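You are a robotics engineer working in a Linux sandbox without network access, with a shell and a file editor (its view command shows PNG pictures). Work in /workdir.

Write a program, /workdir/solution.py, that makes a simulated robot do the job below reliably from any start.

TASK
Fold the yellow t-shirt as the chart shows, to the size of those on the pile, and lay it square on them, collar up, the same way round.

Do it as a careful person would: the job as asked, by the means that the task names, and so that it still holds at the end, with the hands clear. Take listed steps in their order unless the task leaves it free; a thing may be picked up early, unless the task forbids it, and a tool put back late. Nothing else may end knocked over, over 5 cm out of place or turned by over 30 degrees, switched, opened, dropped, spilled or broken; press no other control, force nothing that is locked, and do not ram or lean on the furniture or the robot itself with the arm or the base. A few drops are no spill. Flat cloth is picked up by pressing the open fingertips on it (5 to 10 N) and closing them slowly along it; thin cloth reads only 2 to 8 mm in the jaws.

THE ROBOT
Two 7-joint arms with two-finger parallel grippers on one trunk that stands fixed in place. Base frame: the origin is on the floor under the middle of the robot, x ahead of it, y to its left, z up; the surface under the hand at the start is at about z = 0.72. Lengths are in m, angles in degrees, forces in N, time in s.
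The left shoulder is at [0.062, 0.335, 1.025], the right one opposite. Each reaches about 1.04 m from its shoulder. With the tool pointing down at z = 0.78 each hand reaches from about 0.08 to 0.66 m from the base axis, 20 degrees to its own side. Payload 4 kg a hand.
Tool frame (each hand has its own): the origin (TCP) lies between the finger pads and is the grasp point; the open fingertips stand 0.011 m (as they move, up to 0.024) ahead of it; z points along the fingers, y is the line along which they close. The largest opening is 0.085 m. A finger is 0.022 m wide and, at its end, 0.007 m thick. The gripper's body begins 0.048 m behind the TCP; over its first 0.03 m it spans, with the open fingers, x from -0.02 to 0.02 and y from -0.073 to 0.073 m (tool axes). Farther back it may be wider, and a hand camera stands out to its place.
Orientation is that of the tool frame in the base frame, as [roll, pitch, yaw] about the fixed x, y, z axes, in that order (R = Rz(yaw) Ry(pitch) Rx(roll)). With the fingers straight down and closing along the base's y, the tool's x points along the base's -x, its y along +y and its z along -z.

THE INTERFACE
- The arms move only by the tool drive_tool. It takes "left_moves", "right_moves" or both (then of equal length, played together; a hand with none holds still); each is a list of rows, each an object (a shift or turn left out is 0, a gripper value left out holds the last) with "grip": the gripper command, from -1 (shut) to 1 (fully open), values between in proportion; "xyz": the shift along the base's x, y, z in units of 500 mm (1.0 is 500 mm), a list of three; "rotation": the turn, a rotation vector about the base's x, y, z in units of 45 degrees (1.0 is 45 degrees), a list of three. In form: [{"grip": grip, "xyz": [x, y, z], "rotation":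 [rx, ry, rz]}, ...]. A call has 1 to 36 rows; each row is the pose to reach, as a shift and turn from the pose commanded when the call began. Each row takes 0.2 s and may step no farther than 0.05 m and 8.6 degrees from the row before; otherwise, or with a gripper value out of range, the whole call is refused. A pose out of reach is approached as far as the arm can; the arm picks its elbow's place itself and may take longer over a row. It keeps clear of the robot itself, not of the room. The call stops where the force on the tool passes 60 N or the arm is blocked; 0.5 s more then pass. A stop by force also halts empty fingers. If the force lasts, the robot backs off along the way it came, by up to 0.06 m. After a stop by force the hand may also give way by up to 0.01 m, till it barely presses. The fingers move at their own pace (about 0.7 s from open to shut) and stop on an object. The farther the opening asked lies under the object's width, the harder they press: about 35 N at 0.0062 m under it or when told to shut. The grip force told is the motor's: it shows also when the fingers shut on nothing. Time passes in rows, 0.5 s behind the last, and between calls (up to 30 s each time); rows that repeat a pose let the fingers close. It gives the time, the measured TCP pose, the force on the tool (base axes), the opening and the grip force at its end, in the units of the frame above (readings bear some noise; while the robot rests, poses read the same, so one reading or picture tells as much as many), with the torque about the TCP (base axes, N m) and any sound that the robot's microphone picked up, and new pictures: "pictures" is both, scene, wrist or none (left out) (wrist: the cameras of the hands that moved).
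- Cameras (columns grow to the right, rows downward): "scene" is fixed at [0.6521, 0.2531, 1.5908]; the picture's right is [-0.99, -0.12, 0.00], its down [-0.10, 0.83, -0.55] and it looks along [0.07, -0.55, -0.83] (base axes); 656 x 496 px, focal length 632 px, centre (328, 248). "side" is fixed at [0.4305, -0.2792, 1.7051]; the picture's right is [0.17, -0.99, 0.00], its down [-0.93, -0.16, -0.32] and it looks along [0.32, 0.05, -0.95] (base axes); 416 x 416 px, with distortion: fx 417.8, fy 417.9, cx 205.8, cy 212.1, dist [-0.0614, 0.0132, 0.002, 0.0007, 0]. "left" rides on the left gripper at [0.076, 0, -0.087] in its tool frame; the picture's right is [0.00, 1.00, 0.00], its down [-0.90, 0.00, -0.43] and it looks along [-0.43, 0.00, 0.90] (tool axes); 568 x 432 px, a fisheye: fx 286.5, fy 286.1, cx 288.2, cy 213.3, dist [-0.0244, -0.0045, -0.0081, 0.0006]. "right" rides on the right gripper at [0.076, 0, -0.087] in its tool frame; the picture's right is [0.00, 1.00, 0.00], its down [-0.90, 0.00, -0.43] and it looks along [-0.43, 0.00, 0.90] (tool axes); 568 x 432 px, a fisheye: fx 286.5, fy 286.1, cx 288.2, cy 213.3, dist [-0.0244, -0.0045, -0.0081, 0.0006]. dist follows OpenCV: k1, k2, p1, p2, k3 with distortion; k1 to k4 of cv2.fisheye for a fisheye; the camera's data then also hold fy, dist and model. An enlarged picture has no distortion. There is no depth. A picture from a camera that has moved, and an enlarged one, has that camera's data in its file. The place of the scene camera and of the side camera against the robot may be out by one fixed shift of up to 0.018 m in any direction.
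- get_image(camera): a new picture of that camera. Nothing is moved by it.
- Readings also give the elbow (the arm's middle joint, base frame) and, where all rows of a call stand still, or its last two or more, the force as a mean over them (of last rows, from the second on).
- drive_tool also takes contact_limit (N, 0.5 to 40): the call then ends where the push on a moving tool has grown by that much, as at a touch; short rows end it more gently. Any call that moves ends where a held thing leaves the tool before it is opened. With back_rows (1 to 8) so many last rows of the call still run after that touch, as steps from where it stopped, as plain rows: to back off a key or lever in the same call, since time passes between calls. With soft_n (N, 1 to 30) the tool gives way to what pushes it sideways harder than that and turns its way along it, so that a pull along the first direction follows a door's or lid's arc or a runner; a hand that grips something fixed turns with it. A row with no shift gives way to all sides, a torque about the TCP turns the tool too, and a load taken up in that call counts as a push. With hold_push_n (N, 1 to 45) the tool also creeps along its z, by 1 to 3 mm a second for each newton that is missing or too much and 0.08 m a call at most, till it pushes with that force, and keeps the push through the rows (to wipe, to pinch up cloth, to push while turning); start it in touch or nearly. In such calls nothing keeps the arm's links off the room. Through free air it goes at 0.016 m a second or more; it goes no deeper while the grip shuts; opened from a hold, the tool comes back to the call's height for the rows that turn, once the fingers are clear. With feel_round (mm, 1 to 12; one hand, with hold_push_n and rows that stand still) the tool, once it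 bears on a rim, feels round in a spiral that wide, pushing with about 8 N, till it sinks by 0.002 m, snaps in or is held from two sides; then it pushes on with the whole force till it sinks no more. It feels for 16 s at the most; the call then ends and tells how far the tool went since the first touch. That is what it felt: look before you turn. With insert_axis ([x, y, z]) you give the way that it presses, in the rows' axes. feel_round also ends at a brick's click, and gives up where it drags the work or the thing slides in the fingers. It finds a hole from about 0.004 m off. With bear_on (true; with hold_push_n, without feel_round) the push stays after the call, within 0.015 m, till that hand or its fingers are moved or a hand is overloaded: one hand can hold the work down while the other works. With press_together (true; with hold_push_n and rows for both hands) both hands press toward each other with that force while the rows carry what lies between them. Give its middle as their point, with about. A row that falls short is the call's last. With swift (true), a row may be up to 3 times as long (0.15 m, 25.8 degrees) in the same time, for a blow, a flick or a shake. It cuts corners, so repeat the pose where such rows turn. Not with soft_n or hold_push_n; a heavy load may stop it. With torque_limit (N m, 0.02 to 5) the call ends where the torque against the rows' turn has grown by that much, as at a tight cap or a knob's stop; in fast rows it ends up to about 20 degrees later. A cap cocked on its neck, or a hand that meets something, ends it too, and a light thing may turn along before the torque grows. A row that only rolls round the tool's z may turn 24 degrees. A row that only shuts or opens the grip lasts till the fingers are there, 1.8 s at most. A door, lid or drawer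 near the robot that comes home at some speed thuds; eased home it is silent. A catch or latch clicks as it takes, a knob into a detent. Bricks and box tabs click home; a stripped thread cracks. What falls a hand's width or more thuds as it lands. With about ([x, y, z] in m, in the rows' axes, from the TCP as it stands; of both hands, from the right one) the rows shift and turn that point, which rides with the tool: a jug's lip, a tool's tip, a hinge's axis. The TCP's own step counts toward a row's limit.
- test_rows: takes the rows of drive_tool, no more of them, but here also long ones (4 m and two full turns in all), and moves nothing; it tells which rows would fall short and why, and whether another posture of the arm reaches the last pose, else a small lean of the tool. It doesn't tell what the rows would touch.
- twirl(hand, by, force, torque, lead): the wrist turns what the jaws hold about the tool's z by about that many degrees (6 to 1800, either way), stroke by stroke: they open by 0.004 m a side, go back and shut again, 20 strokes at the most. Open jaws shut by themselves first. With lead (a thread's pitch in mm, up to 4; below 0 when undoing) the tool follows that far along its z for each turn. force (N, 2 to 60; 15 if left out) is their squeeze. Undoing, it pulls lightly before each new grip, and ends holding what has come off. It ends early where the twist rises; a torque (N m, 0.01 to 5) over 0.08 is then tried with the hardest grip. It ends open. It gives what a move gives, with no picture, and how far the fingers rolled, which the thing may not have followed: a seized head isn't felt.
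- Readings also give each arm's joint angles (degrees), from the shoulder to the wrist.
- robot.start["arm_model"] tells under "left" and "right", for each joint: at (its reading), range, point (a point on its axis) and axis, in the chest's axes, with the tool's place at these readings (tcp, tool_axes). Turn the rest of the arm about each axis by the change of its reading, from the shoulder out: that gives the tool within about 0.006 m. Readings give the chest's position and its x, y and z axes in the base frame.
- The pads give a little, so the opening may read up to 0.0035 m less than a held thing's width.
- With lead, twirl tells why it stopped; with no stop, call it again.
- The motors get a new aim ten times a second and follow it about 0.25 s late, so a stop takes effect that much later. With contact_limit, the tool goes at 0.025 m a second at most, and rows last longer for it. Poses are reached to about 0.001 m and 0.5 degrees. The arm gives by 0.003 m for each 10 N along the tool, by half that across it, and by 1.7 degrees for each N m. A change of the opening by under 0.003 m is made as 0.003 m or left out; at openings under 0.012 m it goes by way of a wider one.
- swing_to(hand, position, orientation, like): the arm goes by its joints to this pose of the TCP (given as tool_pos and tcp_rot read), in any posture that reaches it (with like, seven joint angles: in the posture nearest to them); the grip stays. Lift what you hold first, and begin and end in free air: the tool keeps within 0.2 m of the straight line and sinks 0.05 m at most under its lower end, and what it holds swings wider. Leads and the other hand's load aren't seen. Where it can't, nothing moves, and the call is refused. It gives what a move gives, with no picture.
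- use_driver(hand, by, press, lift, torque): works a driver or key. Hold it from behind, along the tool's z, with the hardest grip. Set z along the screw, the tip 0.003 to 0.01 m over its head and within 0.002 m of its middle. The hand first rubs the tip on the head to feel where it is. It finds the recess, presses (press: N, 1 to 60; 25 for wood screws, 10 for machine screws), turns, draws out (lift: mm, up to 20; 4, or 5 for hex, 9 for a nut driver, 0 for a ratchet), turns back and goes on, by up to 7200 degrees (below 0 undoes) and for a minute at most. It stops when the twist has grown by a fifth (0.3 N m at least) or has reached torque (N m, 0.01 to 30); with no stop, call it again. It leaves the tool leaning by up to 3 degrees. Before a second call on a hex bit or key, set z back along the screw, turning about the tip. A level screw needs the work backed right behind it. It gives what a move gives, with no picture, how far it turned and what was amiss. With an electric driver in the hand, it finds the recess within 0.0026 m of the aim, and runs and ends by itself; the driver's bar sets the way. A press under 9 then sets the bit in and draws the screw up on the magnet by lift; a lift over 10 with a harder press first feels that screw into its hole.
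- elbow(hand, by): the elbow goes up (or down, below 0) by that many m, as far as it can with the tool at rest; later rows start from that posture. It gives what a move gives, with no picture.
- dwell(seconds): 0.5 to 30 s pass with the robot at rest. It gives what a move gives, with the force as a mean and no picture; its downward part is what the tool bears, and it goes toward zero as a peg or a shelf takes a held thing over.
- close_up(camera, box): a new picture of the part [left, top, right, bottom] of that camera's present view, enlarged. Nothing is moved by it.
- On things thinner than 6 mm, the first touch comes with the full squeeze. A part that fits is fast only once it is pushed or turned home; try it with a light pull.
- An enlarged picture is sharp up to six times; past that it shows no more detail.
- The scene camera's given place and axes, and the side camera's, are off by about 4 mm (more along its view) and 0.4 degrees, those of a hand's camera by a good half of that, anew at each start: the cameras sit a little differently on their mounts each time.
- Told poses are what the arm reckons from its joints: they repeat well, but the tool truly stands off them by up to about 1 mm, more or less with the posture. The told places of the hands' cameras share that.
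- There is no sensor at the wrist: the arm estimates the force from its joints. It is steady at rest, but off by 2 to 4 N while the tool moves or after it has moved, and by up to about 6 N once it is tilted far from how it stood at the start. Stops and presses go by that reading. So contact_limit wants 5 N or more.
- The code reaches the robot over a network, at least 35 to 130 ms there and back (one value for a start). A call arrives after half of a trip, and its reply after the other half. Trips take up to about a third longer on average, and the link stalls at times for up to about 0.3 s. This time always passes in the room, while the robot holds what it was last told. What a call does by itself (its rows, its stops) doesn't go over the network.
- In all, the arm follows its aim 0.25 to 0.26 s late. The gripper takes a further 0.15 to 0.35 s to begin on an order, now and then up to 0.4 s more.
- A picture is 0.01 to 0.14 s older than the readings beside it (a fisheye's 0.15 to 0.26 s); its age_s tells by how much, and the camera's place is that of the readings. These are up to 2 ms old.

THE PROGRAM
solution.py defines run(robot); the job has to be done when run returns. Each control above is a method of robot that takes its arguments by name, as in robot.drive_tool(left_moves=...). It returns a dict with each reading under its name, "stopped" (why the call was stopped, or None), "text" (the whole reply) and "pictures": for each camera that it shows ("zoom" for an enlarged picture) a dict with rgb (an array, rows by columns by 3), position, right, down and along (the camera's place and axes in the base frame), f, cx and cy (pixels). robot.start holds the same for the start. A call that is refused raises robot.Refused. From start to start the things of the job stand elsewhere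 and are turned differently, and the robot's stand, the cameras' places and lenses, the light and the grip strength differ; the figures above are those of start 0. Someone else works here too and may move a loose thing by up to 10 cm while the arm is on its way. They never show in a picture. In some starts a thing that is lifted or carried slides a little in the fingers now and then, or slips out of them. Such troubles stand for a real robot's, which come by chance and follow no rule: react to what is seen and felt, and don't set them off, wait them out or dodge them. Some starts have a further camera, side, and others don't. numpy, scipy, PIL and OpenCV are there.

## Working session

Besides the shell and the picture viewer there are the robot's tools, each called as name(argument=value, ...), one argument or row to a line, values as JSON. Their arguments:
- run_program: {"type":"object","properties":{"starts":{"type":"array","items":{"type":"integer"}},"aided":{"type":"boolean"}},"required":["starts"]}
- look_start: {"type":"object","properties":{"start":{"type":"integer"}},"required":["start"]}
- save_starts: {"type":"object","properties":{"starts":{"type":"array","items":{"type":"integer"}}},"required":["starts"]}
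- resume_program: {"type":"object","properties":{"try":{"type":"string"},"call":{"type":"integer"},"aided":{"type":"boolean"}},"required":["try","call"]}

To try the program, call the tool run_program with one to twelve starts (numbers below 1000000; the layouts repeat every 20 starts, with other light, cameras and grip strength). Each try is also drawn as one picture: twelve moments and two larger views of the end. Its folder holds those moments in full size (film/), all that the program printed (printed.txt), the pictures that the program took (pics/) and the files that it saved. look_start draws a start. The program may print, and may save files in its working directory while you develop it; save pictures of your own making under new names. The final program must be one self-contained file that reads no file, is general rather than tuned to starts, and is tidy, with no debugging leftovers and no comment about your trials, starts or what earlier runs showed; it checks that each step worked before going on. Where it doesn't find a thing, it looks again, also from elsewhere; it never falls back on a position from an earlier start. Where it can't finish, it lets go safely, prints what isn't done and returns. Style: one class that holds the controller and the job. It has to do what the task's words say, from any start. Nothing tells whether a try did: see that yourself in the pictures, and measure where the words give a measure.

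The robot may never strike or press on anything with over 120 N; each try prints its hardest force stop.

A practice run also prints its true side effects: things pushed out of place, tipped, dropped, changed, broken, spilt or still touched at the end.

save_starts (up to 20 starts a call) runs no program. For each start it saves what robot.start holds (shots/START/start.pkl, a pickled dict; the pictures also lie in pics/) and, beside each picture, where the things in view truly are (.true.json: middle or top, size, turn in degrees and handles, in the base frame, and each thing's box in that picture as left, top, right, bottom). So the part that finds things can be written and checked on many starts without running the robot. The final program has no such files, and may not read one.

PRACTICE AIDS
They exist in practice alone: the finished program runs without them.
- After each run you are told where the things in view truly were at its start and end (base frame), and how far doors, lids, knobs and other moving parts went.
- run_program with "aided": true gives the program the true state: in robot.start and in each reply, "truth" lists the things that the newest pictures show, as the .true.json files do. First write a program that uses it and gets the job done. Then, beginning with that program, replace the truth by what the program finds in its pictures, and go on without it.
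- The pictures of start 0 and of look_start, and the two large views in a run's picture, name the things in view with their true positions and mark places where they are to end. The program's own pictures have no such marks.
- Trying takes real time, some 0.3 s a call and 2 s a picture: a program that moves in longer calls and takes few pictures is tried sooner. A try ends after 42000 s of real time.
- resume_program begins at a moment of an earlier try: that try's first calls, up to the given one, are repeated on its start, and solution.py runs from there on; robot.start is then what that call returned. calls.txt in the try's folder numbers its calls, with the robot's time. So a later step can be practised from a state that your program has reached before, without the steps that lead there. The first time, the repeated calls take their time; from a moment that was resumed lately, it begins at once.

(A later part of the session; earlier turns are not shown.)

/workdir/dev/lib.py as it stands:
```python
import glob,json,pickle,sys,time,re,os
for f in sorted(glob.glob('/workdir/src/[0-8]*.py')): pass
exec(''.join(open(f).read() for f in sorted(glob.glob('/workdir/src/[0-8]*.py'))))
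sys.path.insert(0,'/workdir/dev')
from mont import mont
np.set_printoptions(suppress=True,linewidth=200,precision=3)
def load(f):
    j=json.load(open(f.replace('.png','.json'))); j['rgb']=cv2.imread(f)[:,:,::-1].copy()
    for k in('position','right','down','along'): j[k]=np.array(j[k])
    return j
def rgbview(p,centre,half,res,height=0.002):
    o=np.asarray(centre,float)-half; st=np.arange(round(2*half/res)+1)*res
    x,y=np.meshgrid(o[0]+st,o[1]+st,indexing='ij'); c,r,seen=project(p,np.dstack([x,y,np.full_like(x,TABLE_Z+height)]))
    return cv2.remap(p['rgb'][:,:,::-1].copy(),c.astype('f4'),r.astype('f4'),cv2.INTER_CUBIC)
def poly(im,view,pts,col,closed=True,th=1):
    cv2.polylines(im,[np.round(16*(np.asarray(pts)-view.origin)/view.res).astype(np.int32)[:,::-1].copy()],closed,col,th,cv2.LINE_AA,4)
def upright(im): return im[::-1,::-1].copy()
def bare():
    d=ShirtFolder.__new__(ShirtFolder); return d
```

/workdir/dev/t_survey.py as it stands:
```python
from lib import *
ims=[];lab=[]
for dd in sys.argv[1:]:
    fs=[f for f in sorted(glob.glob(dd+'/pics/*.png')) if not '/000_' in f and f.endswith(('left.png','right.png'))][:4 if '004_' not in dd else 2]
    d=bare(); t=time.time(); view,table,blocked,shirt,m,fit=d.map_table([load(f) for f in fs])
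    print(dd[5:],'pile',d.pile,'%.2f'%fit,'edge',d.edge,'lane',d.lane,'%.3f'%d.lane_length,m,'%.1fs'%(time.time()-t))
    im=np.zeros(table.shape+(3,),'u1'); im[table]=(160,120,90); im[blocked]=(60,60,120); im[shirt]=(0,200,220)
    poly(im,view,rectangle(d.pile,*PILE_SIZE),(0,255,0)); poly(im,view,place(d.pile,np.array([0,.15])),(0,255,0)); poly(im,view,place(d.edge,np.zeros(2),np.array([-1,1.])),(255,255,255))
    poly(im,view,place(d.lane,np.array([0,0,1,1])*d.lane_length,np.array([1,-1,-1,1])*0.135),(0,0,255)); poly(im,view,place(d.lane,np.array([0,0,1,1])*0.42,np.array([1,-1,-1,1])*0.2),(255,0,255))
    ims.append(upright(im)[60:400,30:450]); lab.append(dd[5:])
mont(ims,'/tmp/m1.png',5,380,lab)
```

run_program(
  starts=[9,14,15,16,2,11,12,18,19,1,3,13],
  aided=true,
)

```text
start 9: the program ran to its end; ended at 80 s after 28 calls; force stops 0; side effects: none; picture: runs/009_start9/film.png
truly, at the start (base frame, m): yellow t-shirt middle [0.721, 0.411, 0.746], its own corners (two of the hem, then the upper outer ends) [[0.74, 0.409, 0.721], [0.693, 0.456, 0.721], [0.662, 0.486, 0.725], [0.803, 0.357, 0.721]], the middle of its top edge [0.692, 0.522, 0.721], 24% lying open
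truly, at the end (base frame, m): yellow t-shirt middle [0.721, 0.411, 0.746], its own corners (two of the hem, then the upper outer ends) [[0.74, 0.409, 0.721], [0.693, 0.456, 0.721], [0.662, 0.486, 0.725], [0.803, 0.357, 0.721]], the middle of its top edge [0.692, 0.522, 0.721], 24% lying open; folded yellow t-shirt middle [0.702, 0.081, 0.751], turned -71.0 degrees; folded yellow t-shirt middle [0.715, 0.08, 0.73], turned -74.0 degrees

start 14: the program ran to its end; ended at 76 s after 28 calls; force stops 0; side effects: none; picture: runs/009_start14/film.png
truly, at the start (base frame, m): yellow t-shirt middle [0.652, 0.41, 0.746], its own corners (two of the hem, then the upper outer ends) [[0.67, 0.406, 0.721], [0.628, 0.458, 0.721], [0.6, 0.49, 0.725], [0.728, 0.348, 0.721]], the middle of its top edge [0.633, 0.524, 0.721], 24% lying open; folded yellow t-shirt middle [0.703, 0.064, 0.751], turned -121.0 degrees; folded yellow t-shirt middle [0.706, 0.057, 0.73], turned -124.0 degrees
truly, at the end (base frame, m): yellow t-shirt middle [0.652, 0.41, 0.746], its own corners (two of the hem, then the upper outer ends) [[0.67, 0.406, 0.721], [0.628, 0.458, 0.721], [0.6, 0.49, 0.725], [0.728, 0.348, 0.721]], the middle of its top edge [0.633, 0.524, 0.721], 24% lying open; folded yellow t-shirt middle [0.703, 0.064, 0.751], turned -121.0 degrees; folded yellow t-shirt middle [0.706, 0.057, 0.73], turned -124.0 degrees

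start 15: the program ran to its end; ended at 78 s after 28 calls; force stops 0; side effects: none; picture: runs/009_start15/film.png
truly, at the start (base frame, m): yellow t-shirt middle [0.653, 0.385, 0.746], its own corners (two of the hem, then the upper outer ends) [[0.667, 0.373, 0.721], [0.654, 0.439, 0.721], [0.645, 0.48, 0.725], [0.691, 0.294, 0.721]], the middle of its top edge [0.69, 0.494, 0.721], 24% lying open
truly, at the end (base frame, m): yellow t-shirt middle [0.653, 0.385, 0.746], its own corners (two of the hem, then the upper outer ends) [[0.667, 0.373, 0.721], [0.654, 0.439, 0.721], [0.645, 0.48, 0.725], [0.691, 0.294, 0.721]], the middle of its top edge [0.69, 0.494, 0.721], 24% lying open; folded yellow t-shirt middle [0.733, 0.058, 0.751], turned -106.0 degrees; folded yellow t-shirt middle [0.74, 0.048, 0.73], turned -109.0 degrees; folding chart middle [1.024, 0.103, 0.853], turned -94.0 degrees

start 16: the program ran to its end; ended at 63 s after 25 calls; force stops 0; side effects: none; picture: runs/009_start16/film.png
truly, at the start (base frame, m): yellow t-shirt middle [0.67, 0.355, 0.746], its own corners (two of the hem, then the upper outer ends) [[0.689, 0.356, 0.721], [0.635, 0.395, 0.721], [0.6, 0.42, 0.725], [0.76, 0.314, 0.721]], the middle of its top edge [0.624, 0.46, 0.721], 24% lying open; folded yellow t-shirt middle [0.738, 0.114, 0.751], turned -89.0 degrees; folded yellow t-shirt middle [0.748, 0.106, 0.73], turned -92.0 degrees
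truly, at the end (base frame, m): yellow t-shirt middle [0.67, 0.355, 0.746], its own corners (two of the hem, then the upper outer ends) [[0.689, 0.356, 0.721], [0.635, 0.395, 0.721], [0.6, 0.42, 0.725], [0.76, 0.314, 0.721]], the middle of its top edge [0.624, 0.46, 0.721], 24% lying open; folded yellow t-shirt middle [0.738, 0.114, 0.751], turned -89.0 degrees; folded yellow t-shirt middle [0.748, 0.106, 0.73], turned -92.0 degrees
EXC

start 2: the program ran to its end; ended at 74 s after 28 calls; force stops 0; side effects: none; picture: runs/009_start2/film.png
truly, at the start (base frame, m): yellow t-shirt middle [0.688, 0.31, 0.746], its own corners (two of the hem, then the upper outer ends) [[0.704, 0.3, 0.721], [0.681, 0.363, 0.721], [0.666, 0.402, 0.725], [0.74, 0.226, 0.721]], the middle of its top edge [0.708, 0.423, 0.721], 24% lying open
truly, at the end (base frame, m): yellow t-shirt middle [0.688, 0.31, 0.746], its own corners (two of the hem, then the upper outer ends) [[0.704, 0.3, 0.721], [0.681, 0.363, 0.721], [0.666, 0.402, 0.725], [0.74, 0.226, 0.721]], the middle of its top edge [0.708, 0.423, 0.721], 24% lying open; folded yellow t-shirt middle [0.723, -0.043, 0.751], turned -93.0 degrees; folded yellow t-shirt middle [0.733, -0.055, 0.73], turned -96.0 degrees

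start 11: the program ran to its end; ended at 73 s after 28 calls; force stops 0; side effects: none; picture: runs/009_start11/film.png
truly, at the start (base frame, m): yellow t-shirt middle [0.657, 0.228, 0.746], its own corners (two of the hem, then the upper outer ends) [[0.676, 0.224, 0.721], [0.634, 0.276, 0.721], [0.607, 0.309, 0.725], [0.734, 0.165, 0.721]], the middle of its top edge [0.64, 0.342, 0.721], 24% lying open; folded yellow t-shirt middle [0.713, -0.107, 0.751], turned -71.0 degrees
truly, at the end (base frame, m): yellow t-shirt middle [0.657, 0.228, 0.746], its own corners (two of the hem, then the upper outer ends) [[0.676, 0.224, 0.721], [0.634, 0.276, 0.721], [0.607, 0.309, 0.725], [0.734, 0.165, 0.721]], the middle of its top edge [0.64, 0.342, 0.721], 24% lying open; folded yellow t-shirt middle [0.713, -0.107, 0.751], turned -71.0 degrees; folded yellow t-shirt middle [0.726, -0.108, 0.73], turned -74.0 degrees

start 12: the program ran to its end; ended at 72 s after 28 calls; force stops 0; side effects: none; picture: runs/009_start12/film.png
truly, at the start (base frame, m): yellow t-shirt middle [0.721, 0.219, 0.746], its own corners (two of the hem, then the upper outer ends) [[0.738, 0.212, 0.721], [0.708, 0.271, 0.721], [0.689, 0.309, 0.725], [0.782, 0.142, 0.721]], the middle of its top edge [0.729, 0.334, 0.721], 24% lying open; folded yellow t-shirt middle [0.724, -0.128, 0.751], turned -97.0 degrees
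truly, at the end (base frame, m): yellow t-shirt middle [0.721, 0.219, 0.746], its own corners (two of the hem, then the upper outer ends) [[0.738, 0.212, 0.721], [0.708, 0.271, 0.721], [0.689, 0.309, 0.725], [0.782, 0.142, 0.721]], the middle of its top edge [0.729, 0.334, 0.721], 24% lying open; folded yellow t-shirt middle [0.724, -0.128, 0.751], turned -97.0 degrees; folded yellow t-shirt middle [0.733, -0.144, 0.73], turned -100.0 degrees

start 18: the program ran to its end; ended at 43 s after 19 calls; force stops 0; side effects: none; picture: runs/009_start18/film.png
truly, at the start (base frame, m): yellow t-shirt middle [0.61, 0.299, 0.746], its own corners (two of the hem, then the upper outer ends) [[0.626, 0.29, 0.721], [0.601, 0.352, 0.721], [0.585, 0.391, 0.725], [0.664, 0.216, 0.721]], the middle of its top edge [0.627, 0.413, 0.721], 24% lying open
truly, at the end (base frame, m): yellow t-shirt middle [0.61, 0.299, 0.746], its own corners (two of the hem, then the upper outer ends) [[0.626, 0.29, 0.721], [0.601, 0.352, 0.721], [0.585, 0.391, 0.725], [0.664, 0.216, 0.721]], the middle of its top edge [0.627, 0.413, 0.721], 24% lying open; folded yellow t-shirt middle [0.736, -0.094, 0.751], turned -76.0 degrees; folded yellow t-shirt middle [0.749, -0.093, 0.73], turned -79.0 degrees; folding chart middle [1.054, -0.089, 0.853], turned -78.0 degrees
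EXC

start 19: the program ran to its end; ended at 44 s after 19 calls; force stops 0; side effects: none; picture: runs/009_start19/film.png
truly, at the start (base frame, m): yellow t-shirt middle [0.653, 0.205, 0.746], its own corners (two of the hem, then the upper outer ends) [[0.668, 0.194, 0.721], [0.65, 0.258, 0.721], [0.638, 0.298, 0.725], [0.698, 0.117, 0.721]], the middle of its top edge [0.682, 0.316, 0.721], 24% lying open; folded yellow t-shirt middle [0.621, -0.153, 0.751], turned -87.0 degrees; folded yellow t-shirt middle [0.634, -0.158, 0.73], turned -89.0 degrees
truly, at the end (base frame, m): yellow t-shirt middle [0.653, 0.205, 0.746], its own corners (two of the hem, then the upper outer ends) [[0.668, 0.194, 0.721], [0.65, 0.258, 0.721], [0.638, 0.298, 0.725], [0.698, 0.117, 0.721]], the middle of its top edge [0.682, 0.316, 0.721], 24% lying open; folding chart middle [1.0, -0.101, 0.853], turned -105.0 degrees; folded yellow t-shirt middle [0.621, -0.153, 0.751], turned -87.0 degrees; folded yellow t-shirt middle [0.634, -0.158, 0.73], turned -89.0 degrees
EXC

start 1: the program ran to its end; ended at 80 s after 28 calls; force stops 0; side effects: none; picture: runs/009_start1/film.png
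truly, at the start (base frame, m): yellow t-shirt middle [0.603, -0.242, 0.746], its own corners (two of the hem, then the upper outer ends) [[0.61, -0.259, 0.721], [0.63, -0.195, 0.721], [0.642, -0.155, 0.725], [0.594, -0.34, 0.721]], the middle of its top edge [0.688, -0.164, 0.721], 24% lying open; folded yellow t-shirt middle [0.4, -0.53, 0.751], turned -118.0 degrees; folded yellow t-shirt middle [0.409, -0.539, 0.73], turned -121.0 degrees
truly, at the end (base frame, m): yellow t-shirt middle [0.603, -0.242, 0.746], its own corners (two of the hem, then the upper outer ends) [[0.61, -0.259, 0.721], [0.63, -0.195, 0.721], [0.642, -0.155, 0.725], [0.594, -0.34, 0.721]], the middle of its top edge [0.688, -0.164, 0.721], 24% lying open; folded yellow t-shirt middle [0.4, -0.53, 0.751], turned -118.0 degrees; folded yellow t-shirt middle [0.409, -0.539, 0.73], turned -121.0 degrees

start 3: the program ran to its end; ended at 74 s after 28 calls; force stops 0; side effects: none; picture: runs/009_start3/film.png
truly, at the start (base frame, m): yellow t-shirt middle [0.713, -0.34, 0.746], its own corners (two of the hem, then the upper outer ends) [[0.724, -0.355, 0.721], [0.727, -0.288, 0.721], [0.729, -0.246, 0.725], [0.728, -0.437, 0.721]], the middle of its top edge [0.776, -0.243, 0.721], 24% lying open; folded yellow t-shirt middle [0.521, -0.565, 0.751], turned -130.0 degrees; folded yellow t-shirt middle [0.527, -0.577, 0.73], turned -133.0 degrees
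truly, at the end (base frame, m): yellow t-shirt middle [0.713, -0.34, 0.746], its own corners (two of the hem, then the upper outer ends) [[0.724, -0.355, 0.721], [0.727, -0.288, 0.721], [0.729, -0.246, 0.725], [0.728, -0.437, 0.721]], the middle of its top edge [0.776, -0.243, 0.721], 24% lying open; folded yellow t-shirt middle [0.521, -0.565, 0.751], turned -130.0 degrees; folded yellow t-shirt middle [0.527, -0.577, 0.73], turned -133.0 degrees

start 13: the program ran to its end; ended at 45 s after 19 calls; force stops 0; side effects: none; picture: runs/009_start13/film.png
truly, at the start (base frame, m): yellow t-shirt middle [0.693, -0.232, 0.746], its own corners (two of the hem, then the upper outer ends) [[0.703, -0.248, 0.721], [0.711, -0.182, 0.721], [0.716, -0.14, 0.725], [0.701, -0.33, 0.721]], the middle of its top edge [0.763, -0.141, 0.721], 24% lying open; folded yellow t-shirt middle [0.453, -0.515, 0.751], turned -146.0 degrees; folded yellow t-shirt middle [0.449, -0.53, 0.73], turned -149.0 degrees
truly, at the end (base frame, m): yellow t-shirt middle [0.693, -0.232, 0.746], its own corners (two of the hem, then the upper outer ends) [[0.703, -0.248, 0.721], [0.711, -0.182, 0.721], [0.716, -0.14, 0.725], [0.701, -0.33, 0.721]], the middle of its top edge [0.763, -0.141, 0.721], 24% lying open; folding chart middle [0.855, -0.642, 0.853], turned -148.0 degrees
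EXC
```

```bash
cd /workdir; python dev/t_survey.py runs/009_start{9,14,15,16,2,11,12,18,19,1,3,13} | cut -c1-170; for s in 16 18 19 13; do echo == $s; grep -B2 -A0 '!!' runs/009_start$s/log.txt | cut -c1-600; done; cut -c1-170 runs/009_start14/log.txt
```

```text
009_start9 pile [ 0.699  0.086 18.994] 0.52 edge [0.523 0.298 0.278] lane [  0.615   0.615 -36.   ] 0.479 [0.059 0.017 0.014] 1.5s
009_start14 pile [  0.672   0.076 -32.921] 0.59 edge [0.474 0.273 0.16 ] lane [ 0.5   0.39 -4.  ] 0.437 [0.017 0.015 0.013] 1.5s
009_start15 pile [  0.716   0.062 -16.063] 0.59 edge [ 0.477  0.302 -0.253] lane [ 0.505  0.39  -4.   ] 0.432 [0.012 0.012 0.015] 1.5s
009_start16 pile [0.71  0.126 0.477] 0.59 edge [ 0.481  0.342 -0.064] lane [ 0.54  -0.085 -8.   ] 0.478 [ 0.058 -0.027  0.037] 1.5s
009_start2 pile [ 0.719 -0.039 -4.835] 0.53 edge [0.527 0.247 0.116] lane [0.545 0.275 0.   ] 0.432 [0.012 0.015 0.012] 1.5s
009_start11 pile [ 0.694 -0.114 19.816] 0.56 edge [0.481 0.235 0.39 ] lane [0.52  0.145 8.   ] 0.474 [0.054 0.013 0.017] 1.4s
009_start12 pile [ 0.697 -0.112 -7.701] 0.64 edge [ 0.53   0.163 -0.202] lane [0.55 0.23 0.  ] 0.449 [0.029 0.05  0.014] 1.5s
009_start18 pile [ 0.741 -0.091 14.987] 0.53 edge [0.481 0.235 0.326] lane [0.5  0.29 0.  ] 0.469 [0.049 0.043 0.014] 1.4s
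009_start19 pile [ 0.637 -0.139  1.67 ] 0.66 edge [0.484 0.295 0.154] lane [0.505 0.26  0.   ] 0.480 [0.06  0.029 0.016] 1.4s
009_start1 pile [  0.383  -0.508 -28.838] 0.64 edge [  0.428  -0.245 -44.611] lane [ 0.58 -0.27 12.  ] 0.480 [0.06  0.096 0.016] 0.9s
009_start3 pile [  0.504  -0.539 -40.765] 0.56 edge [  0.534  -0.269 -44.201] lane [ 0.64  -0.345 20.   ] 0.439 [0.019 0.06  0.012] 0.9s
009_start13 pile [  0.448  -0.5   -55.931] 0.56 edge [  0.448  -0.219 -44.423] lane [ 0.585 -0.26  12.   ] 0.479 [0.059 0.061 0.017] 0.9s
== 16
ROLL -1 32.846146913048756 17.909324268596798
dry 15r 10s t=63 R(.582,-.157,1.103) F(-1,0,0) w85.3 J(60,24,56,77,-16,68,-9) e-0.19 L(.579,.167,1.012) F(-1,2,0) w54.0 J(53,70,124,78,99,-118,-175) e0.02
  !! ['(.597,-.276,1.040)', '(.540,-.085,.790)'] None | left hand out of reach, approached as far as the arm can: row 4 (row 4: joint 6, 7 at its end (1 is at the shoulder); short by 0.004 m and 1.0 degrees) left joints allow a turn about the tool's z of: [360.0, 0.0] right joints allow a turn about the tool's z of: [190.0, -200.0]
== 18
look_from 9r 10s t=40 L(.533,.290,1.138) F(-0,3,-0) w85.1 J(-20,3,-29,91,6,59,-10) e0.34 R(.554,-.112,1.040) F(2,2,1) w85.1 J(31,24,11,76,-5,70,4) e-0.25
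dry 12r 9s t=43 L(.901,.411,.802) F(0,3,1) w0.0 J(-17,74,-29,30,15,55,28) e0.45 R(.897,.167,.786) F(-1,-0,1) w0.0 J(41,81,27,32,-9,16,-23) e-0.06
  !! ['(.900,.410,.800)', '(.900,.170,.804)'] None | left joints allow a turn about the tool's z of: [150.0, -210.0] right joints allow a turn about the tool's z of: [180.0, -230.0]
== 19
look_from 9r 13s t=40 L(.538,.261,1.137) F(2,2,-2) w85.2 J(-2,4,-14,90,7,59,-14) e0.34 R(.564,-.137,1.039) F(-2,1,2) w85.2 J(22,24,2,76,-1,70,1) e-0.27
dry 12r 12s t=44 L(.907,.380,.802) F(2,1,0) w0.0 J(-12,72,-18,30,3,53,29) e0.42 R(.902,.139,.786) F(-2,-0,1) w0.0 J(36,79,14,31,3,21,-21) e-0.09
  !! ['(.905,.380,.800)', '(.905,.140,.804)'] None | left joints allow a turn about the tool's z of: [150.0, -220.0] right joints allow a turn about the tool's z of: [180.0, -220.0]
== 13
look_from 9r 12s t=42 R(.617,-.254,1.139) F(-1,1,-0) w85.3 J(-14,16,-27,77,8,62,-1) e-0.36 L(.565,.138,1.039) F(1,1,0) w85.3 J(33,25,19,76,-9,71,7) e0.24
dry 12r 14s t=45 L(.949,-.059,.789) F(1,2,-1) w0.0 J(38,83,39,30,-15,21,-30) e0.08 R(1.002,-.294,.802) F(-2,4,-5) w0.0 J(-18,88,-56,27,10,32,59) e-0.47
  !! ['(.951,-.059,.804)', '(1.001,-.294,.804)'] None | left joints allow a turn about the tool's z of: [230.0, -160.0] right joints allow a turn about the tool's z of: [250.0, -130.0]
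swing 26s t=8 left True (-34,4,-7,97,1,54,-0) (.079,.349,1.445) 
swing 28s t=15 right True (47,4,-2,96,0,55,0) (.083,-.314,1.445) 
survey 3r 5s t=16 L(.590,.605,1.097) F(-1,0,1) w85.2 J(-36,11,-10,100,6,24,-5) e0.38 R(.452,.119,1.097) F(-0,-2,1) w85.2 J(41,11,-9,101,4,23,-4) e-0.28
PILE (.672,.076,-32.921) EDGE (.474,.273,.160) LANE (.500,.390,-4.000) 0.43708408388408887 SHIRT (.652,.417)
look_from 13r 19s t=22 L(.574,.119,.999) F(0,-0,1) w85.2 J(1,22,-29,96,18,41,-15) e0.33 R(.599,-.289,1.040) F(-0,-1,-1) w85.2 J(10,24,8,75,-4,70,3) e-0.31
look_from 8r 11s t=25 L(.533,.387,1.137) F(0,-1,0) w85.2 J(-32,4,-21,91,-6,60,16) e0.35 R(.507,-.028,1.040) F(0,-0,-0) w85.2 J(33,24,-1,76,0,70,-0) e-0.24
dry 10r 17s t=28 L(.559,.507,.795) F(-1,-0,0) w0.0 J(-28,45,-15,86,14,51,33) e0.47 R(.542,.267,.797) F(1,0,-0) w0.0 J(56,68,6,32,3,68,-40) e-0.01
dry 12r 17s t=32 L(.758,.493,1.185) F(-0,0,0) w0.0 J(-36,41,-32,36,-5,77,40) e0.50 R(.742,.252,1.186) F(-1,-3,1) w0.0 J(57,52,23,29,18,48,-41) e-0.05
dry 5r 12s t=35 L(.945,.485,1.189) F(-1,0,1) w0.0 J(-32,60,-42,23,-15,52,55) e0.53 R(.927,.235,1.191) F(-0,-5,-1) w0.0 J(45,72,56,28,8,-9,-60) e-0.05
dry 15r 20s t=39 L(.510,.515,.800) F(0,-0,0) w0.0 J(-67,42,-38,116,-6,15,70) e0.59 R(.493,.264,.800) F(0,-0,1) w0.0 J(70,56,14,68,17,37,-60) e-0.00
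look_from 9r 13s t=42 L(.533,.389,1.137) F(-1,0,0) w85.2 J(-46,5,-37,90,-4,60,15) e0.36 R(.507,-.027,1.039) F(-1,-1,-0) w85.2 J(30,25,-6,75,3,70,-2) e-0.25
dry 13r 13s t=46 L(.910,.483,.804) F(-1,-1,2) w0.0 J(-27,77,-37,30,12,50,44) e0.52 R(.890,.240,.795) F(-2,-4,-0) w0.0 J(50,90,51,30,-2,2,-54) e-0.01
dry 10r 15s t=49 L(.759,.493,1.186) F(-0,-1,1) w0.0 J(-38,43,-43,34,5,77,37) e0.51 R(.741,.253,1.189) F(-2,-2,-0) w0.0 J(59,53,33,28,7,49,-37) e-0.04
dry 5r 10s t=51 L(.945,.483,1.190) F(-1,1,0) w0.0 J(-33,62,-54,23,-1,50,52) e0.54 R(.926,.236,1.192) F(-1,-3,1) w0.0 J(44,71,48,28,1,-9,-46) e-0.06
dry 15r 20s t=55 L(.510,.515,.800) F(-1,1,0) w0.0 J(-70,45,-44,116,11,14,54) e0.61 R(.492,.265,.800) F(0,-2,1) w0.0 J(75,57,24,68,4,36,-52) e0.01
look_from 9r 11s t=57 L(.534,.387,1.138) F(-1,-0,-1) w85.2 J(-58,6,-51,90,-0,60,12) e0.37 R(.507,-.026,1.040) F(-0,0,1) w85.2 J(39,24,8,76,-4,70,3) e-0.23
ROLL 1 -11.765166018425457 -10.402837493134658
dry 15r 22s t=63 R(.601,-.324,1.039) F(2,0,0) w85.2 J(14,25,21,76,-11,71,8) e-0.29 L(.500,.391,.789) F(-1,-0,-0) w0.0 J(-6,30,10,133,59,-15,47) e0.36
dry 27r 31s t=71 L(.581,.384,1.000) F(-2,-1,1) w0.0 J(-1,30,9,70,-5,80,-76) e0.34
dry 10r 12s t=74 L(.773,.011,1.009) F(-1,0,1) w0.0 J(21,46,-2,46,-5,58,-77) e0.22
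dry 7r 8s t=76 L(.580,.137,.800) F(-0,1,0) w0.0 J(-10,44,-29,128,-1,-29,-61) e0.38
```

View /tmp/m1.png

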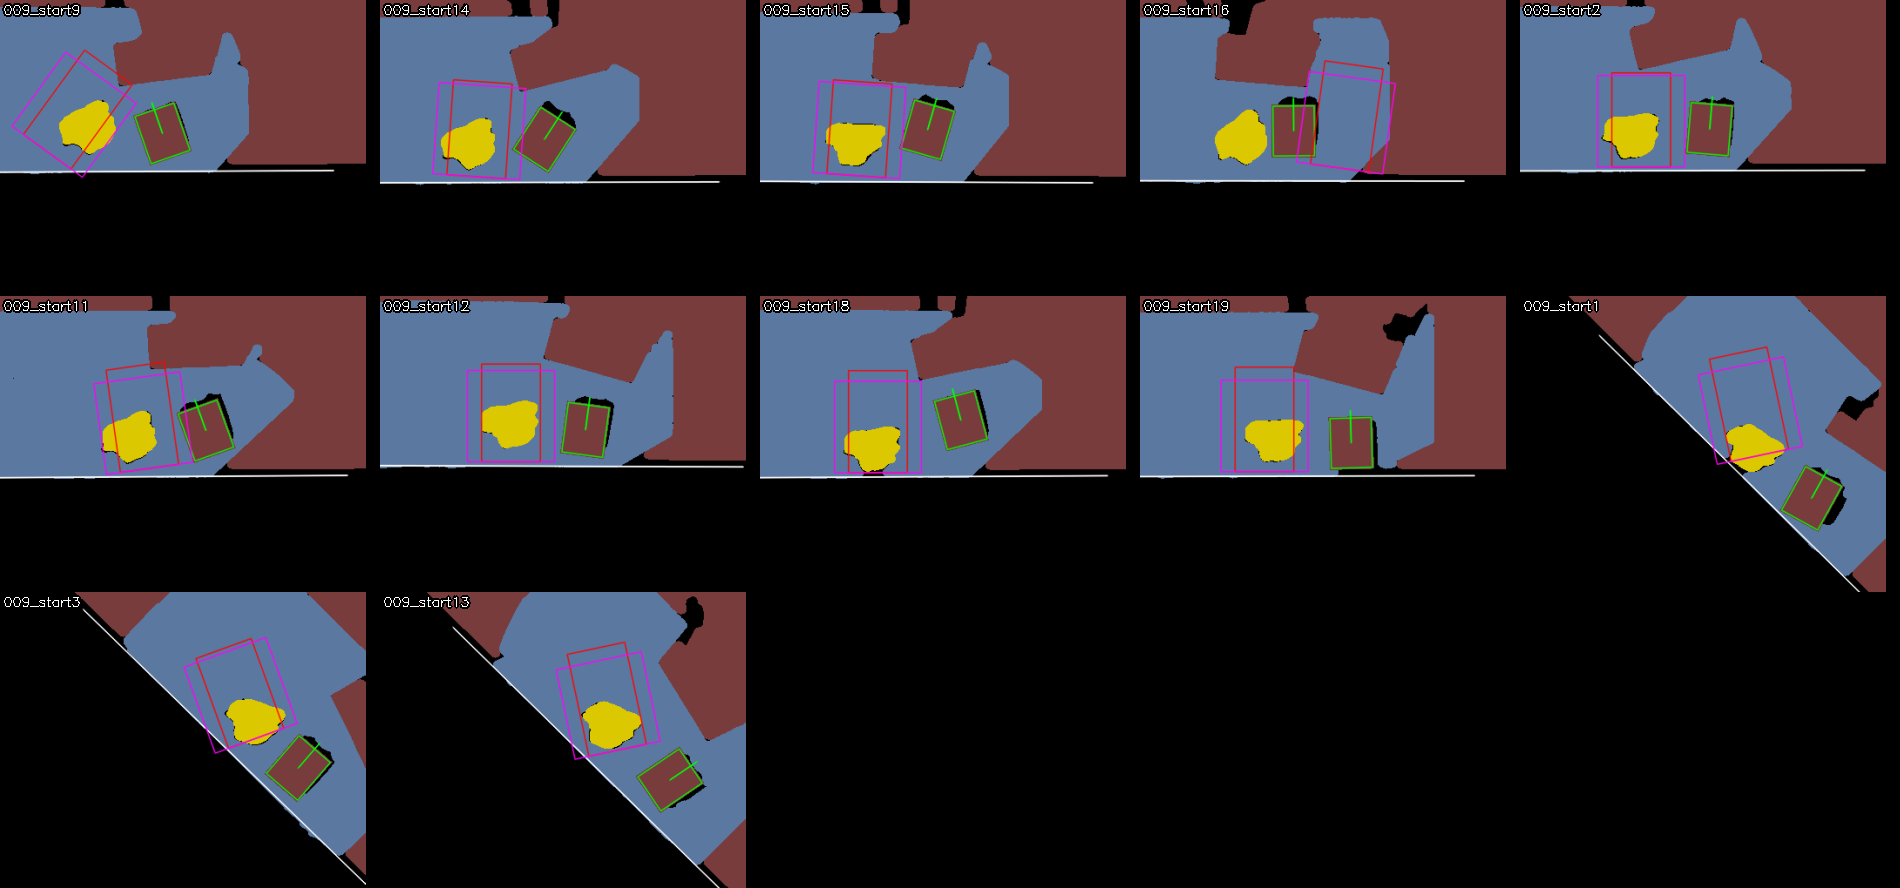

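```bash
cd /workdir && ls && ls src dev runs && cat src/00_head.py src/10_vision.py
```

```text
dev
pics
runs
shots
solution.py
src
start0
dev:
base.py
cam.py
devlog.py
e1.py
e2.py
e3.py
e4.py
kin.py
lib.py
mk.sh
mont.py
short.py
stub.py
t_survey.py

runs:
002_start2
003_start7
004_start0
004_start16
004_start17
004_start18
004_start27
004_start3
004_start4
004_start47
004_start6
004_start67
004_start7
004_start9
005_start0
006_start0
007_start107
007_start127
007_start147
007_start27
007_start47
007_start67
007_start7
007_start87
008_start0
008_start1
008_start2
008_start3
008_start4
008_start5
008_start6
008_start7
008_start8
008_start9
009_start1
009_start11
009_start12
009_start13
009_start14
009_start15
009_start16
009_start18
009_start19
009_start2
009_start3
009_start9

src:
00_head.py
10_vision.py
20_motion.py
30_survey.py
40_spread.py
"""Spread a crumpled t-shirt, fold it as the chart shows and lay it on the pile."""
import math
from collections import namedtuple

import cv2
import numpy as np
from scipy import ndimage, optimize
from scipy.spatial.transform import Rotation

TABLE_Z = 0.72
HANDS = ("left", "right")
SIDE = {"left": 1, "right": -1}
OTHER = {"left": "right", "right": "left"}
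SHOULDER = {"left": np.array([0.06, 0.33, 1.025]), "right": np.array([0.06, -0.33, 1.025])}
WRIST_TO_TCP = 0.3094
WRIST_RANGE = (0.30, 0.715)
CAMERA_ON_TOOL = np.array([0.076, 0.0, -0.087])
CAMERA_TILT = 25.4
WIDE = 0.085
UP = np.array([0.0, 0.0, 1.0])

PILE_SIZE = (0.229, 0.189)
PILE_HEIGHT = 0.041
SHIRT_LENGTH = 0.42
SHIRT_HALF = 0.135
SLEEVE_HALF = 0.20

# A hand's pose: the point between its fingertips, its orientation, its opening,
# and the longest step of a row on the way there.
Pose = namedtuple("Pose", "tip rot width step", defaults=(0.045,))


# The table seen from straight above, as masks on a grid whose cell [i, j] lies at origin + res * (i, j).
View = namedtuple("View", "origin res seen table cloth ink light")


class Setback(Exception):
    """A step did not work; the shirt has to be looked at afresh."""


def unit(v):
    v = np.asarray(v, float)
    return v / np.linalg.norm(v)


def along(angle):
    return np.array([math.cos(math.radians(angle)), math.sin(math.radians(angle))])


def angle_of(v):
    return math.degrees(math.atan2(v[1], v[0]))


def wrap(angle):
    return (angle + 180) % 360 - 180


def left_of(v):
    return np.array([-v[1], v[0]])


def place(frame, s, t=0.0):
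    """The point s ahead and t to the left in a frame (x, y, heading)."""
    ahead = along(frame[2])
    return np.asarray(frame[:2]) + np.multiply.outer(s, ahead) + np.multiply.outer(t, left_of(ahead))


def local(frame, points):
    """Points as (ahead, left) in a frame."""
    ahead = along(frame[2])
    return (np.asarray(points) - frame[:2]) @ np.column_stack([ahead, left_of(ahead)])


def above(xy, height):
    return np.array([xy[0], xy[1], TABLE_Z + height])


def lean(heading, tilt=0.0, roll=0.0):
    """Fingers down, then leaning out toward the heading; unrolled, the camera faces that way too."""
    return Rotation.from_euler("ZYX", [heading, -tilt, 180], degrees=True) * Rotation.from_euler("z", roll, degrees=True)


def finger_lead(width):
    """How far the fingertips stand ahead of the TCP at this opening."""
    return float(np.interp(width, [0, 0.02, 0.04, 0.06, WIDE], [0.0239, 0.0237, 0.0225, 0.0188, 0.011]))


def tcp_of(pose):
    return pose.tip - pose.rot.apply(UP) * finger_lead(pose.width)


def blend(a, b, f):
    turn = Rotation.from_rotvec((b.rot * a.rot.inv()).as_rotvec() * f)
    return Pose(a.tip + (b.tip - a.tip) * f, turn * a.rot, a.width + (b.width - a.width) * f)


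def bearing(hand, point):
    return angle_of(np.asarray(point)[:2] - SHOULDER[hand][:2])


def wrist_span(hand, tip, heading, tilt):
    """Distance from the shoulder to the wrist."""
    t = math.radians(tilt)
    fingers = np.append(along(heading) * math.sin(t), -math.cos(t))
    return np.linalg.norm(tip - fingers * (WRIST_TO_TCP + finger_lead(0)) - SHOULDER[hand])


def tilt_for(hand, tip, heading, wish=0, most=100):
    """The tilt nearest to the wish at which the hand gets to this point, or None."""
    for tilt in sorted(range(-20, most + 1, 2), key=lambda t: abs(t - wish)):
        if WRIST_RANGE[0] <= wrist_span(hand, tip, heading, tilt) <= WRIST_RANGE[1]:
            return tilt
    return None


def reach(hand, xy, height, heading, tilt=0, most=60, roll=0, width=0.0, step=0.045):
    """The pose that has the fingers' lowest corner this high over xy, as near to the heading and tilt as can be."""
    outward = wrap(bearing(hand, xy) - heading)
    for turned in np.linspace(0, outward, 2 + int(abs(outward) / 4)):
        found = tilt_for(hand, above(xy, height), heading + turned, tilt, most)
        if found is not None:
            rot = lean(heading + turned, found, roll)
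            corner = 0.011 * abs(rot.as_matrix()[2, 0])
            return Pose(above(xy, height + corner), rot, width, step)
    raise Setback("a place is out of reach")


# ---- pictures ----

def project(picture, points):
    """Where points fall in a hand's picture (column, row), and whether they show there clear of the fingers."""
    offset = points - picture["position"]
    x, y, z = (offset @ picture[axis] for axis in ("right", "down", "along"))
    if picture.get("model") == "fisheye":
        radius = np.hypot(x, y) + 1e-9
        theta = np.arctan2(radius, z)
        scale = theta * np.polyval([*picture["dist"][::-1], 1], theta ** 2) / radius
        shown = theta < 0.95
    else:
        scale = 1 / np.maximum(z, 0.01)
        shown = z > 0.01
    column = picture["f"] * x * scale + picture["cx"]
    row = picture.get("fy", picture["f"]) * y * scale + picture["cy"]
    rows, columns = picture["rgb"].shape[:2]
    shown &= (column > 1) & (column < columns - 2) & (row > 1) & (row < rows - 2)
    shown &= (y < 0.125 * z) | ((np.abs(x) < 0.30 * z) & (y < 0.38 * z))
    return column, row, shown


def top_view(picture, centre, half, res, height=0.002):
    """Sort what a picture shows on the plane at this height into table, yellow cloth and the blue of a print."""
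    origin = np.asarray(centre, float) - half
    steps = np.arange(round(2 * half / res) + 1) * res
    x, y = np.meshgrid(origin[0] + steps, origin[1] + steps, indexing="ij")
    column, row, seen = project(picture, np.dstack([x, y, np.full_like(x, TABLE_Z + height)]))
    rgb = cv2.GaussianBlur(picture["rgb"].astype(np.float32), (0, 0), 0.9)
    rgb = cv2.remap(rgb, column.astype(np.float32), row.astype(np.float32), cv2.INTER_LINEAR)
    if not seen.any():
        return View(origin, res, seen, seen, seen, seen, rgb[..., 0])
    blueness = np.log((rgb[..., 2] + 4) / (rgb[..., 0] + 4))
    light = rgb[..., 0] / np.percentile(rgb[..., 0][seen], 70)
    bluest = np.sort(blueness[seen & (light > 0.45)])
    level = bluest[max(len(bluest) // 2, len(bluest) - round(0.08 / res ** 2))]
    return View(origin, res, seen, seen & (np.abs(blueness - level) < 0.10) & (light > 0.3),
                seen & (blueness < level - 0.58), seen & (blueness > level + 0.22), light)


def disc(radius):
    size = 2 * max(1, round(radius)) + 1
    return cv2.getStructuringElement(cv2.MORPH_ELLIPSE, (size, size))


def morph(mask, operation, radius):
    return cv2.morphologyEx(mask.astype(np.uint8), operation, disc(radius)) > 0


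def cells_of(view, mask):
    return view.origin + view.res * np.argwhere(mask)


def sample(view, image, points):
    index = np.moveaxis((np.asarray(points) - view.origin) / view.res, -1, 0)
    return ndimage.map_coordinates(image.astype(np.float32), index.reshape(2, -1), order=1).reshape(index.shape[1:])


def hull_mask(view, points):
    corners = cv2.convexHull(np.round(16 * (points - view.origin) / view.res).astype(np.int32)[:, ::-1].copy())
    return cv2.fillConvexPoly(np.zeros(view.seen.shape, np.uint8), corners, 1, shift=4) > 0


def largest(mask):
    labels, count = ndimage.label(mask)
    return labels == 1 + np.argmax(np.bincount(labels.ravel())[1:]) if count else mask


def rectangle(frame, length, width):
    return place(frame, np.array([1, 1, -1, -1]) * length / 2, np.array([1, -1, -1, 1]) * width / 2)


def rim(length, width, spacing=0.01):
    """Points (s, t) round a rectangle."""
    s = np.linspace(-length / 2, length / 2, round(length / spacing) + 1)
    t = np.linspace(-width / 2, width / 2, round(width / spacing) + 1)
    return (np.concatenate([s, s, np.full_like(t, s[0]), np.full_like(t, s[-1])]),
            np.concatenate([np.full_like(s, t[0]), np.full_like(s, t[-1]), t, t]))


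def find_pile(view):
    """The frame (middle, heading of the collar) of the filled, printed rectangle of the pile's size, and its fit."""
    solid = ndimage.binary_fill_holes(view.cloth | view.ink)
    blurred = cv2.GaussianBlur(solid.astype(np.float32), (0, 0), 0.005 / view.res)
    inner = rim(PILE_SIZE[0] - 0.02, PILE_SIZE[1] - 0.02)
    outer = rim(PILE_SIZE[0] + 0.035, PILE_SIZE[1] + 0.035)

    def fit(frame):
        return sample(view, blurred, place(frame, *inner)).mean() - sample(view, blurred, place(frame, *outer)).mean()

    best = (None, 0.0)
    prints, count = ndimage.label(morph(view.ink & morph(solid, cv2.MORPH_ERODE, 0.02 / view.res),
                                        cv2.MORPH_DILATE, 0.012 / view.res))
    for label in range(1, count + 1):
        spot = cells_of(view, prints == label).mean(0)
        guess = max((np.append(place((*spot, heading), s, t), heading) for heading in range(-180, 180, 10)
                     for s in (0.025, 0.045) for t in (-0.02, 0.0)), key=fit)
        found = optimize.minimize(lambda frame: -fit(frame), guess, method="Nelder-Mead",
                                  options={"initial_simplex": guess + np.vstack([np.zeros(3), np.diag([0.01, 0.01, 5])]),
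                                           "xatol": 1e-3, "fatol": 1e-4})
        if -found.fun > best[1]:
            best = (found.x, -found.fun)
    return best


def pile_mask(view, picture, pile):
    """The cells of a view of the table that the pile covers or hides."""
    corners = rectangle(pile, PILE_SIZE[0] + 0.02, PILE_SIZE[1] + 0.02)
    camera = picture["position"]
    spread = (camera[2] - TABLE_Z) / (camera[2] - TABLE_Z - PILE_HEIGHT)
    return hull_mask(view, np.vstack([corners, camera[:2] + (corners - camera[:2]) * spread]))


def front_edge(view, top, beside):
    """The table's edge toward the robot, as a frame on it that heads into the table."""
    points = cells_of(view, top & morph(beside, cv2.MORPH_DILATE, 1.5))
    points = points[np.linalg.norm(points, axis=1) < 0.9]
    best = np.zeros(len(points), bool)
    for heading in np.arange(-80, 80, 0.5):
        depth = points @ along(heading)
        counts, bins = np.histogram(depth, np.arange(0.0, 0.8, 0.008))
        near = np.abs(depth - bins[np.argmax(counts)] - 0.004) < 0.008
        if near.sum() > best.sum():
            best = near
    if best.sum() * view.res < 0.3:
        return None
    middle = points[best].mean(0)
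    normal = np.linalg.svd(points[best] - middle, full_matrices=False)[2][1]
    return np.append(middle, angle_of(normal * np.sign(normal @ middle)))


def plan_lane(view, blocked, edge):
    """Where to spread the shirt: the frame of its near end, and how far out from there both hands can hold it up."""
    room = ndimage.distance_transform_edt(~blocked) * view.res - ndimage.distance_transform_edt(blocked) * view.res
    near = np.stack(np.meshgrid(np.arange(0.3, 0.8, 0.005), np.arange(-0.7, 0.7, 0.005)), -1).reshape(-1, 2)
    near = near[np.abs(local(edge, near)[:, 0] - 0.07) < 0.12]
    s, t = (grid.ravel() for grid in np.meshgrid(np.linspace(0, SHIRT_LENGTH, 12), np.linspace(-1, 1, 7)))
    t = t * np.interp(s, [0.23, 0.27, 0.37, SHIRT_LENGTH], [SHIRT_HALF, SLEEVE_HALF, SLEEVE_HALF, SHIRT_HALF])
    best = (-np.inf,)
    for heading in range(-40, 41, 4):
        length, inside, askew = SHIRT_LENGTH + 0.07, np.inf, 0
        for hand in HANDS:
            corner = near + place((0, 0, heading), 0, SIDE[hand] * 0.125)
            inside = np.minimum(inside, local(edge, corner)[:, 0])
            ahead, aside = local((*SHOULDER[hand][:2], heading), corner).T
            length = np.minimum(length, np.sqrt(np.maximum(1.035 ** 2 - aside ** 2, 0)) - ahead)
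            askew = np.maximum(askew, np.abs(np.arctan2(aside, ahead + 0.2)))
        clear = sample(view, room, near[:, None] + place((0, 0, heading), s, t)).min(1)
        margins = np.array([length - SHIRT_LENGTH, clear - 0.01, inside - 0.005])
        score = (np.minimum(margins.min(0), 0.012) + 0.2 * np.minimum(margins, [[0.06], [0.06], [0.02]]).sum(0)
                 - 0.03 * inside - 0.03 * askew ** 2)
        i = np.argmax(score)
        if score[i] > best[0]:
            best = (score[i], np.append(near[i], heading), length[i], margins[:, i])
    return best[1:]
```

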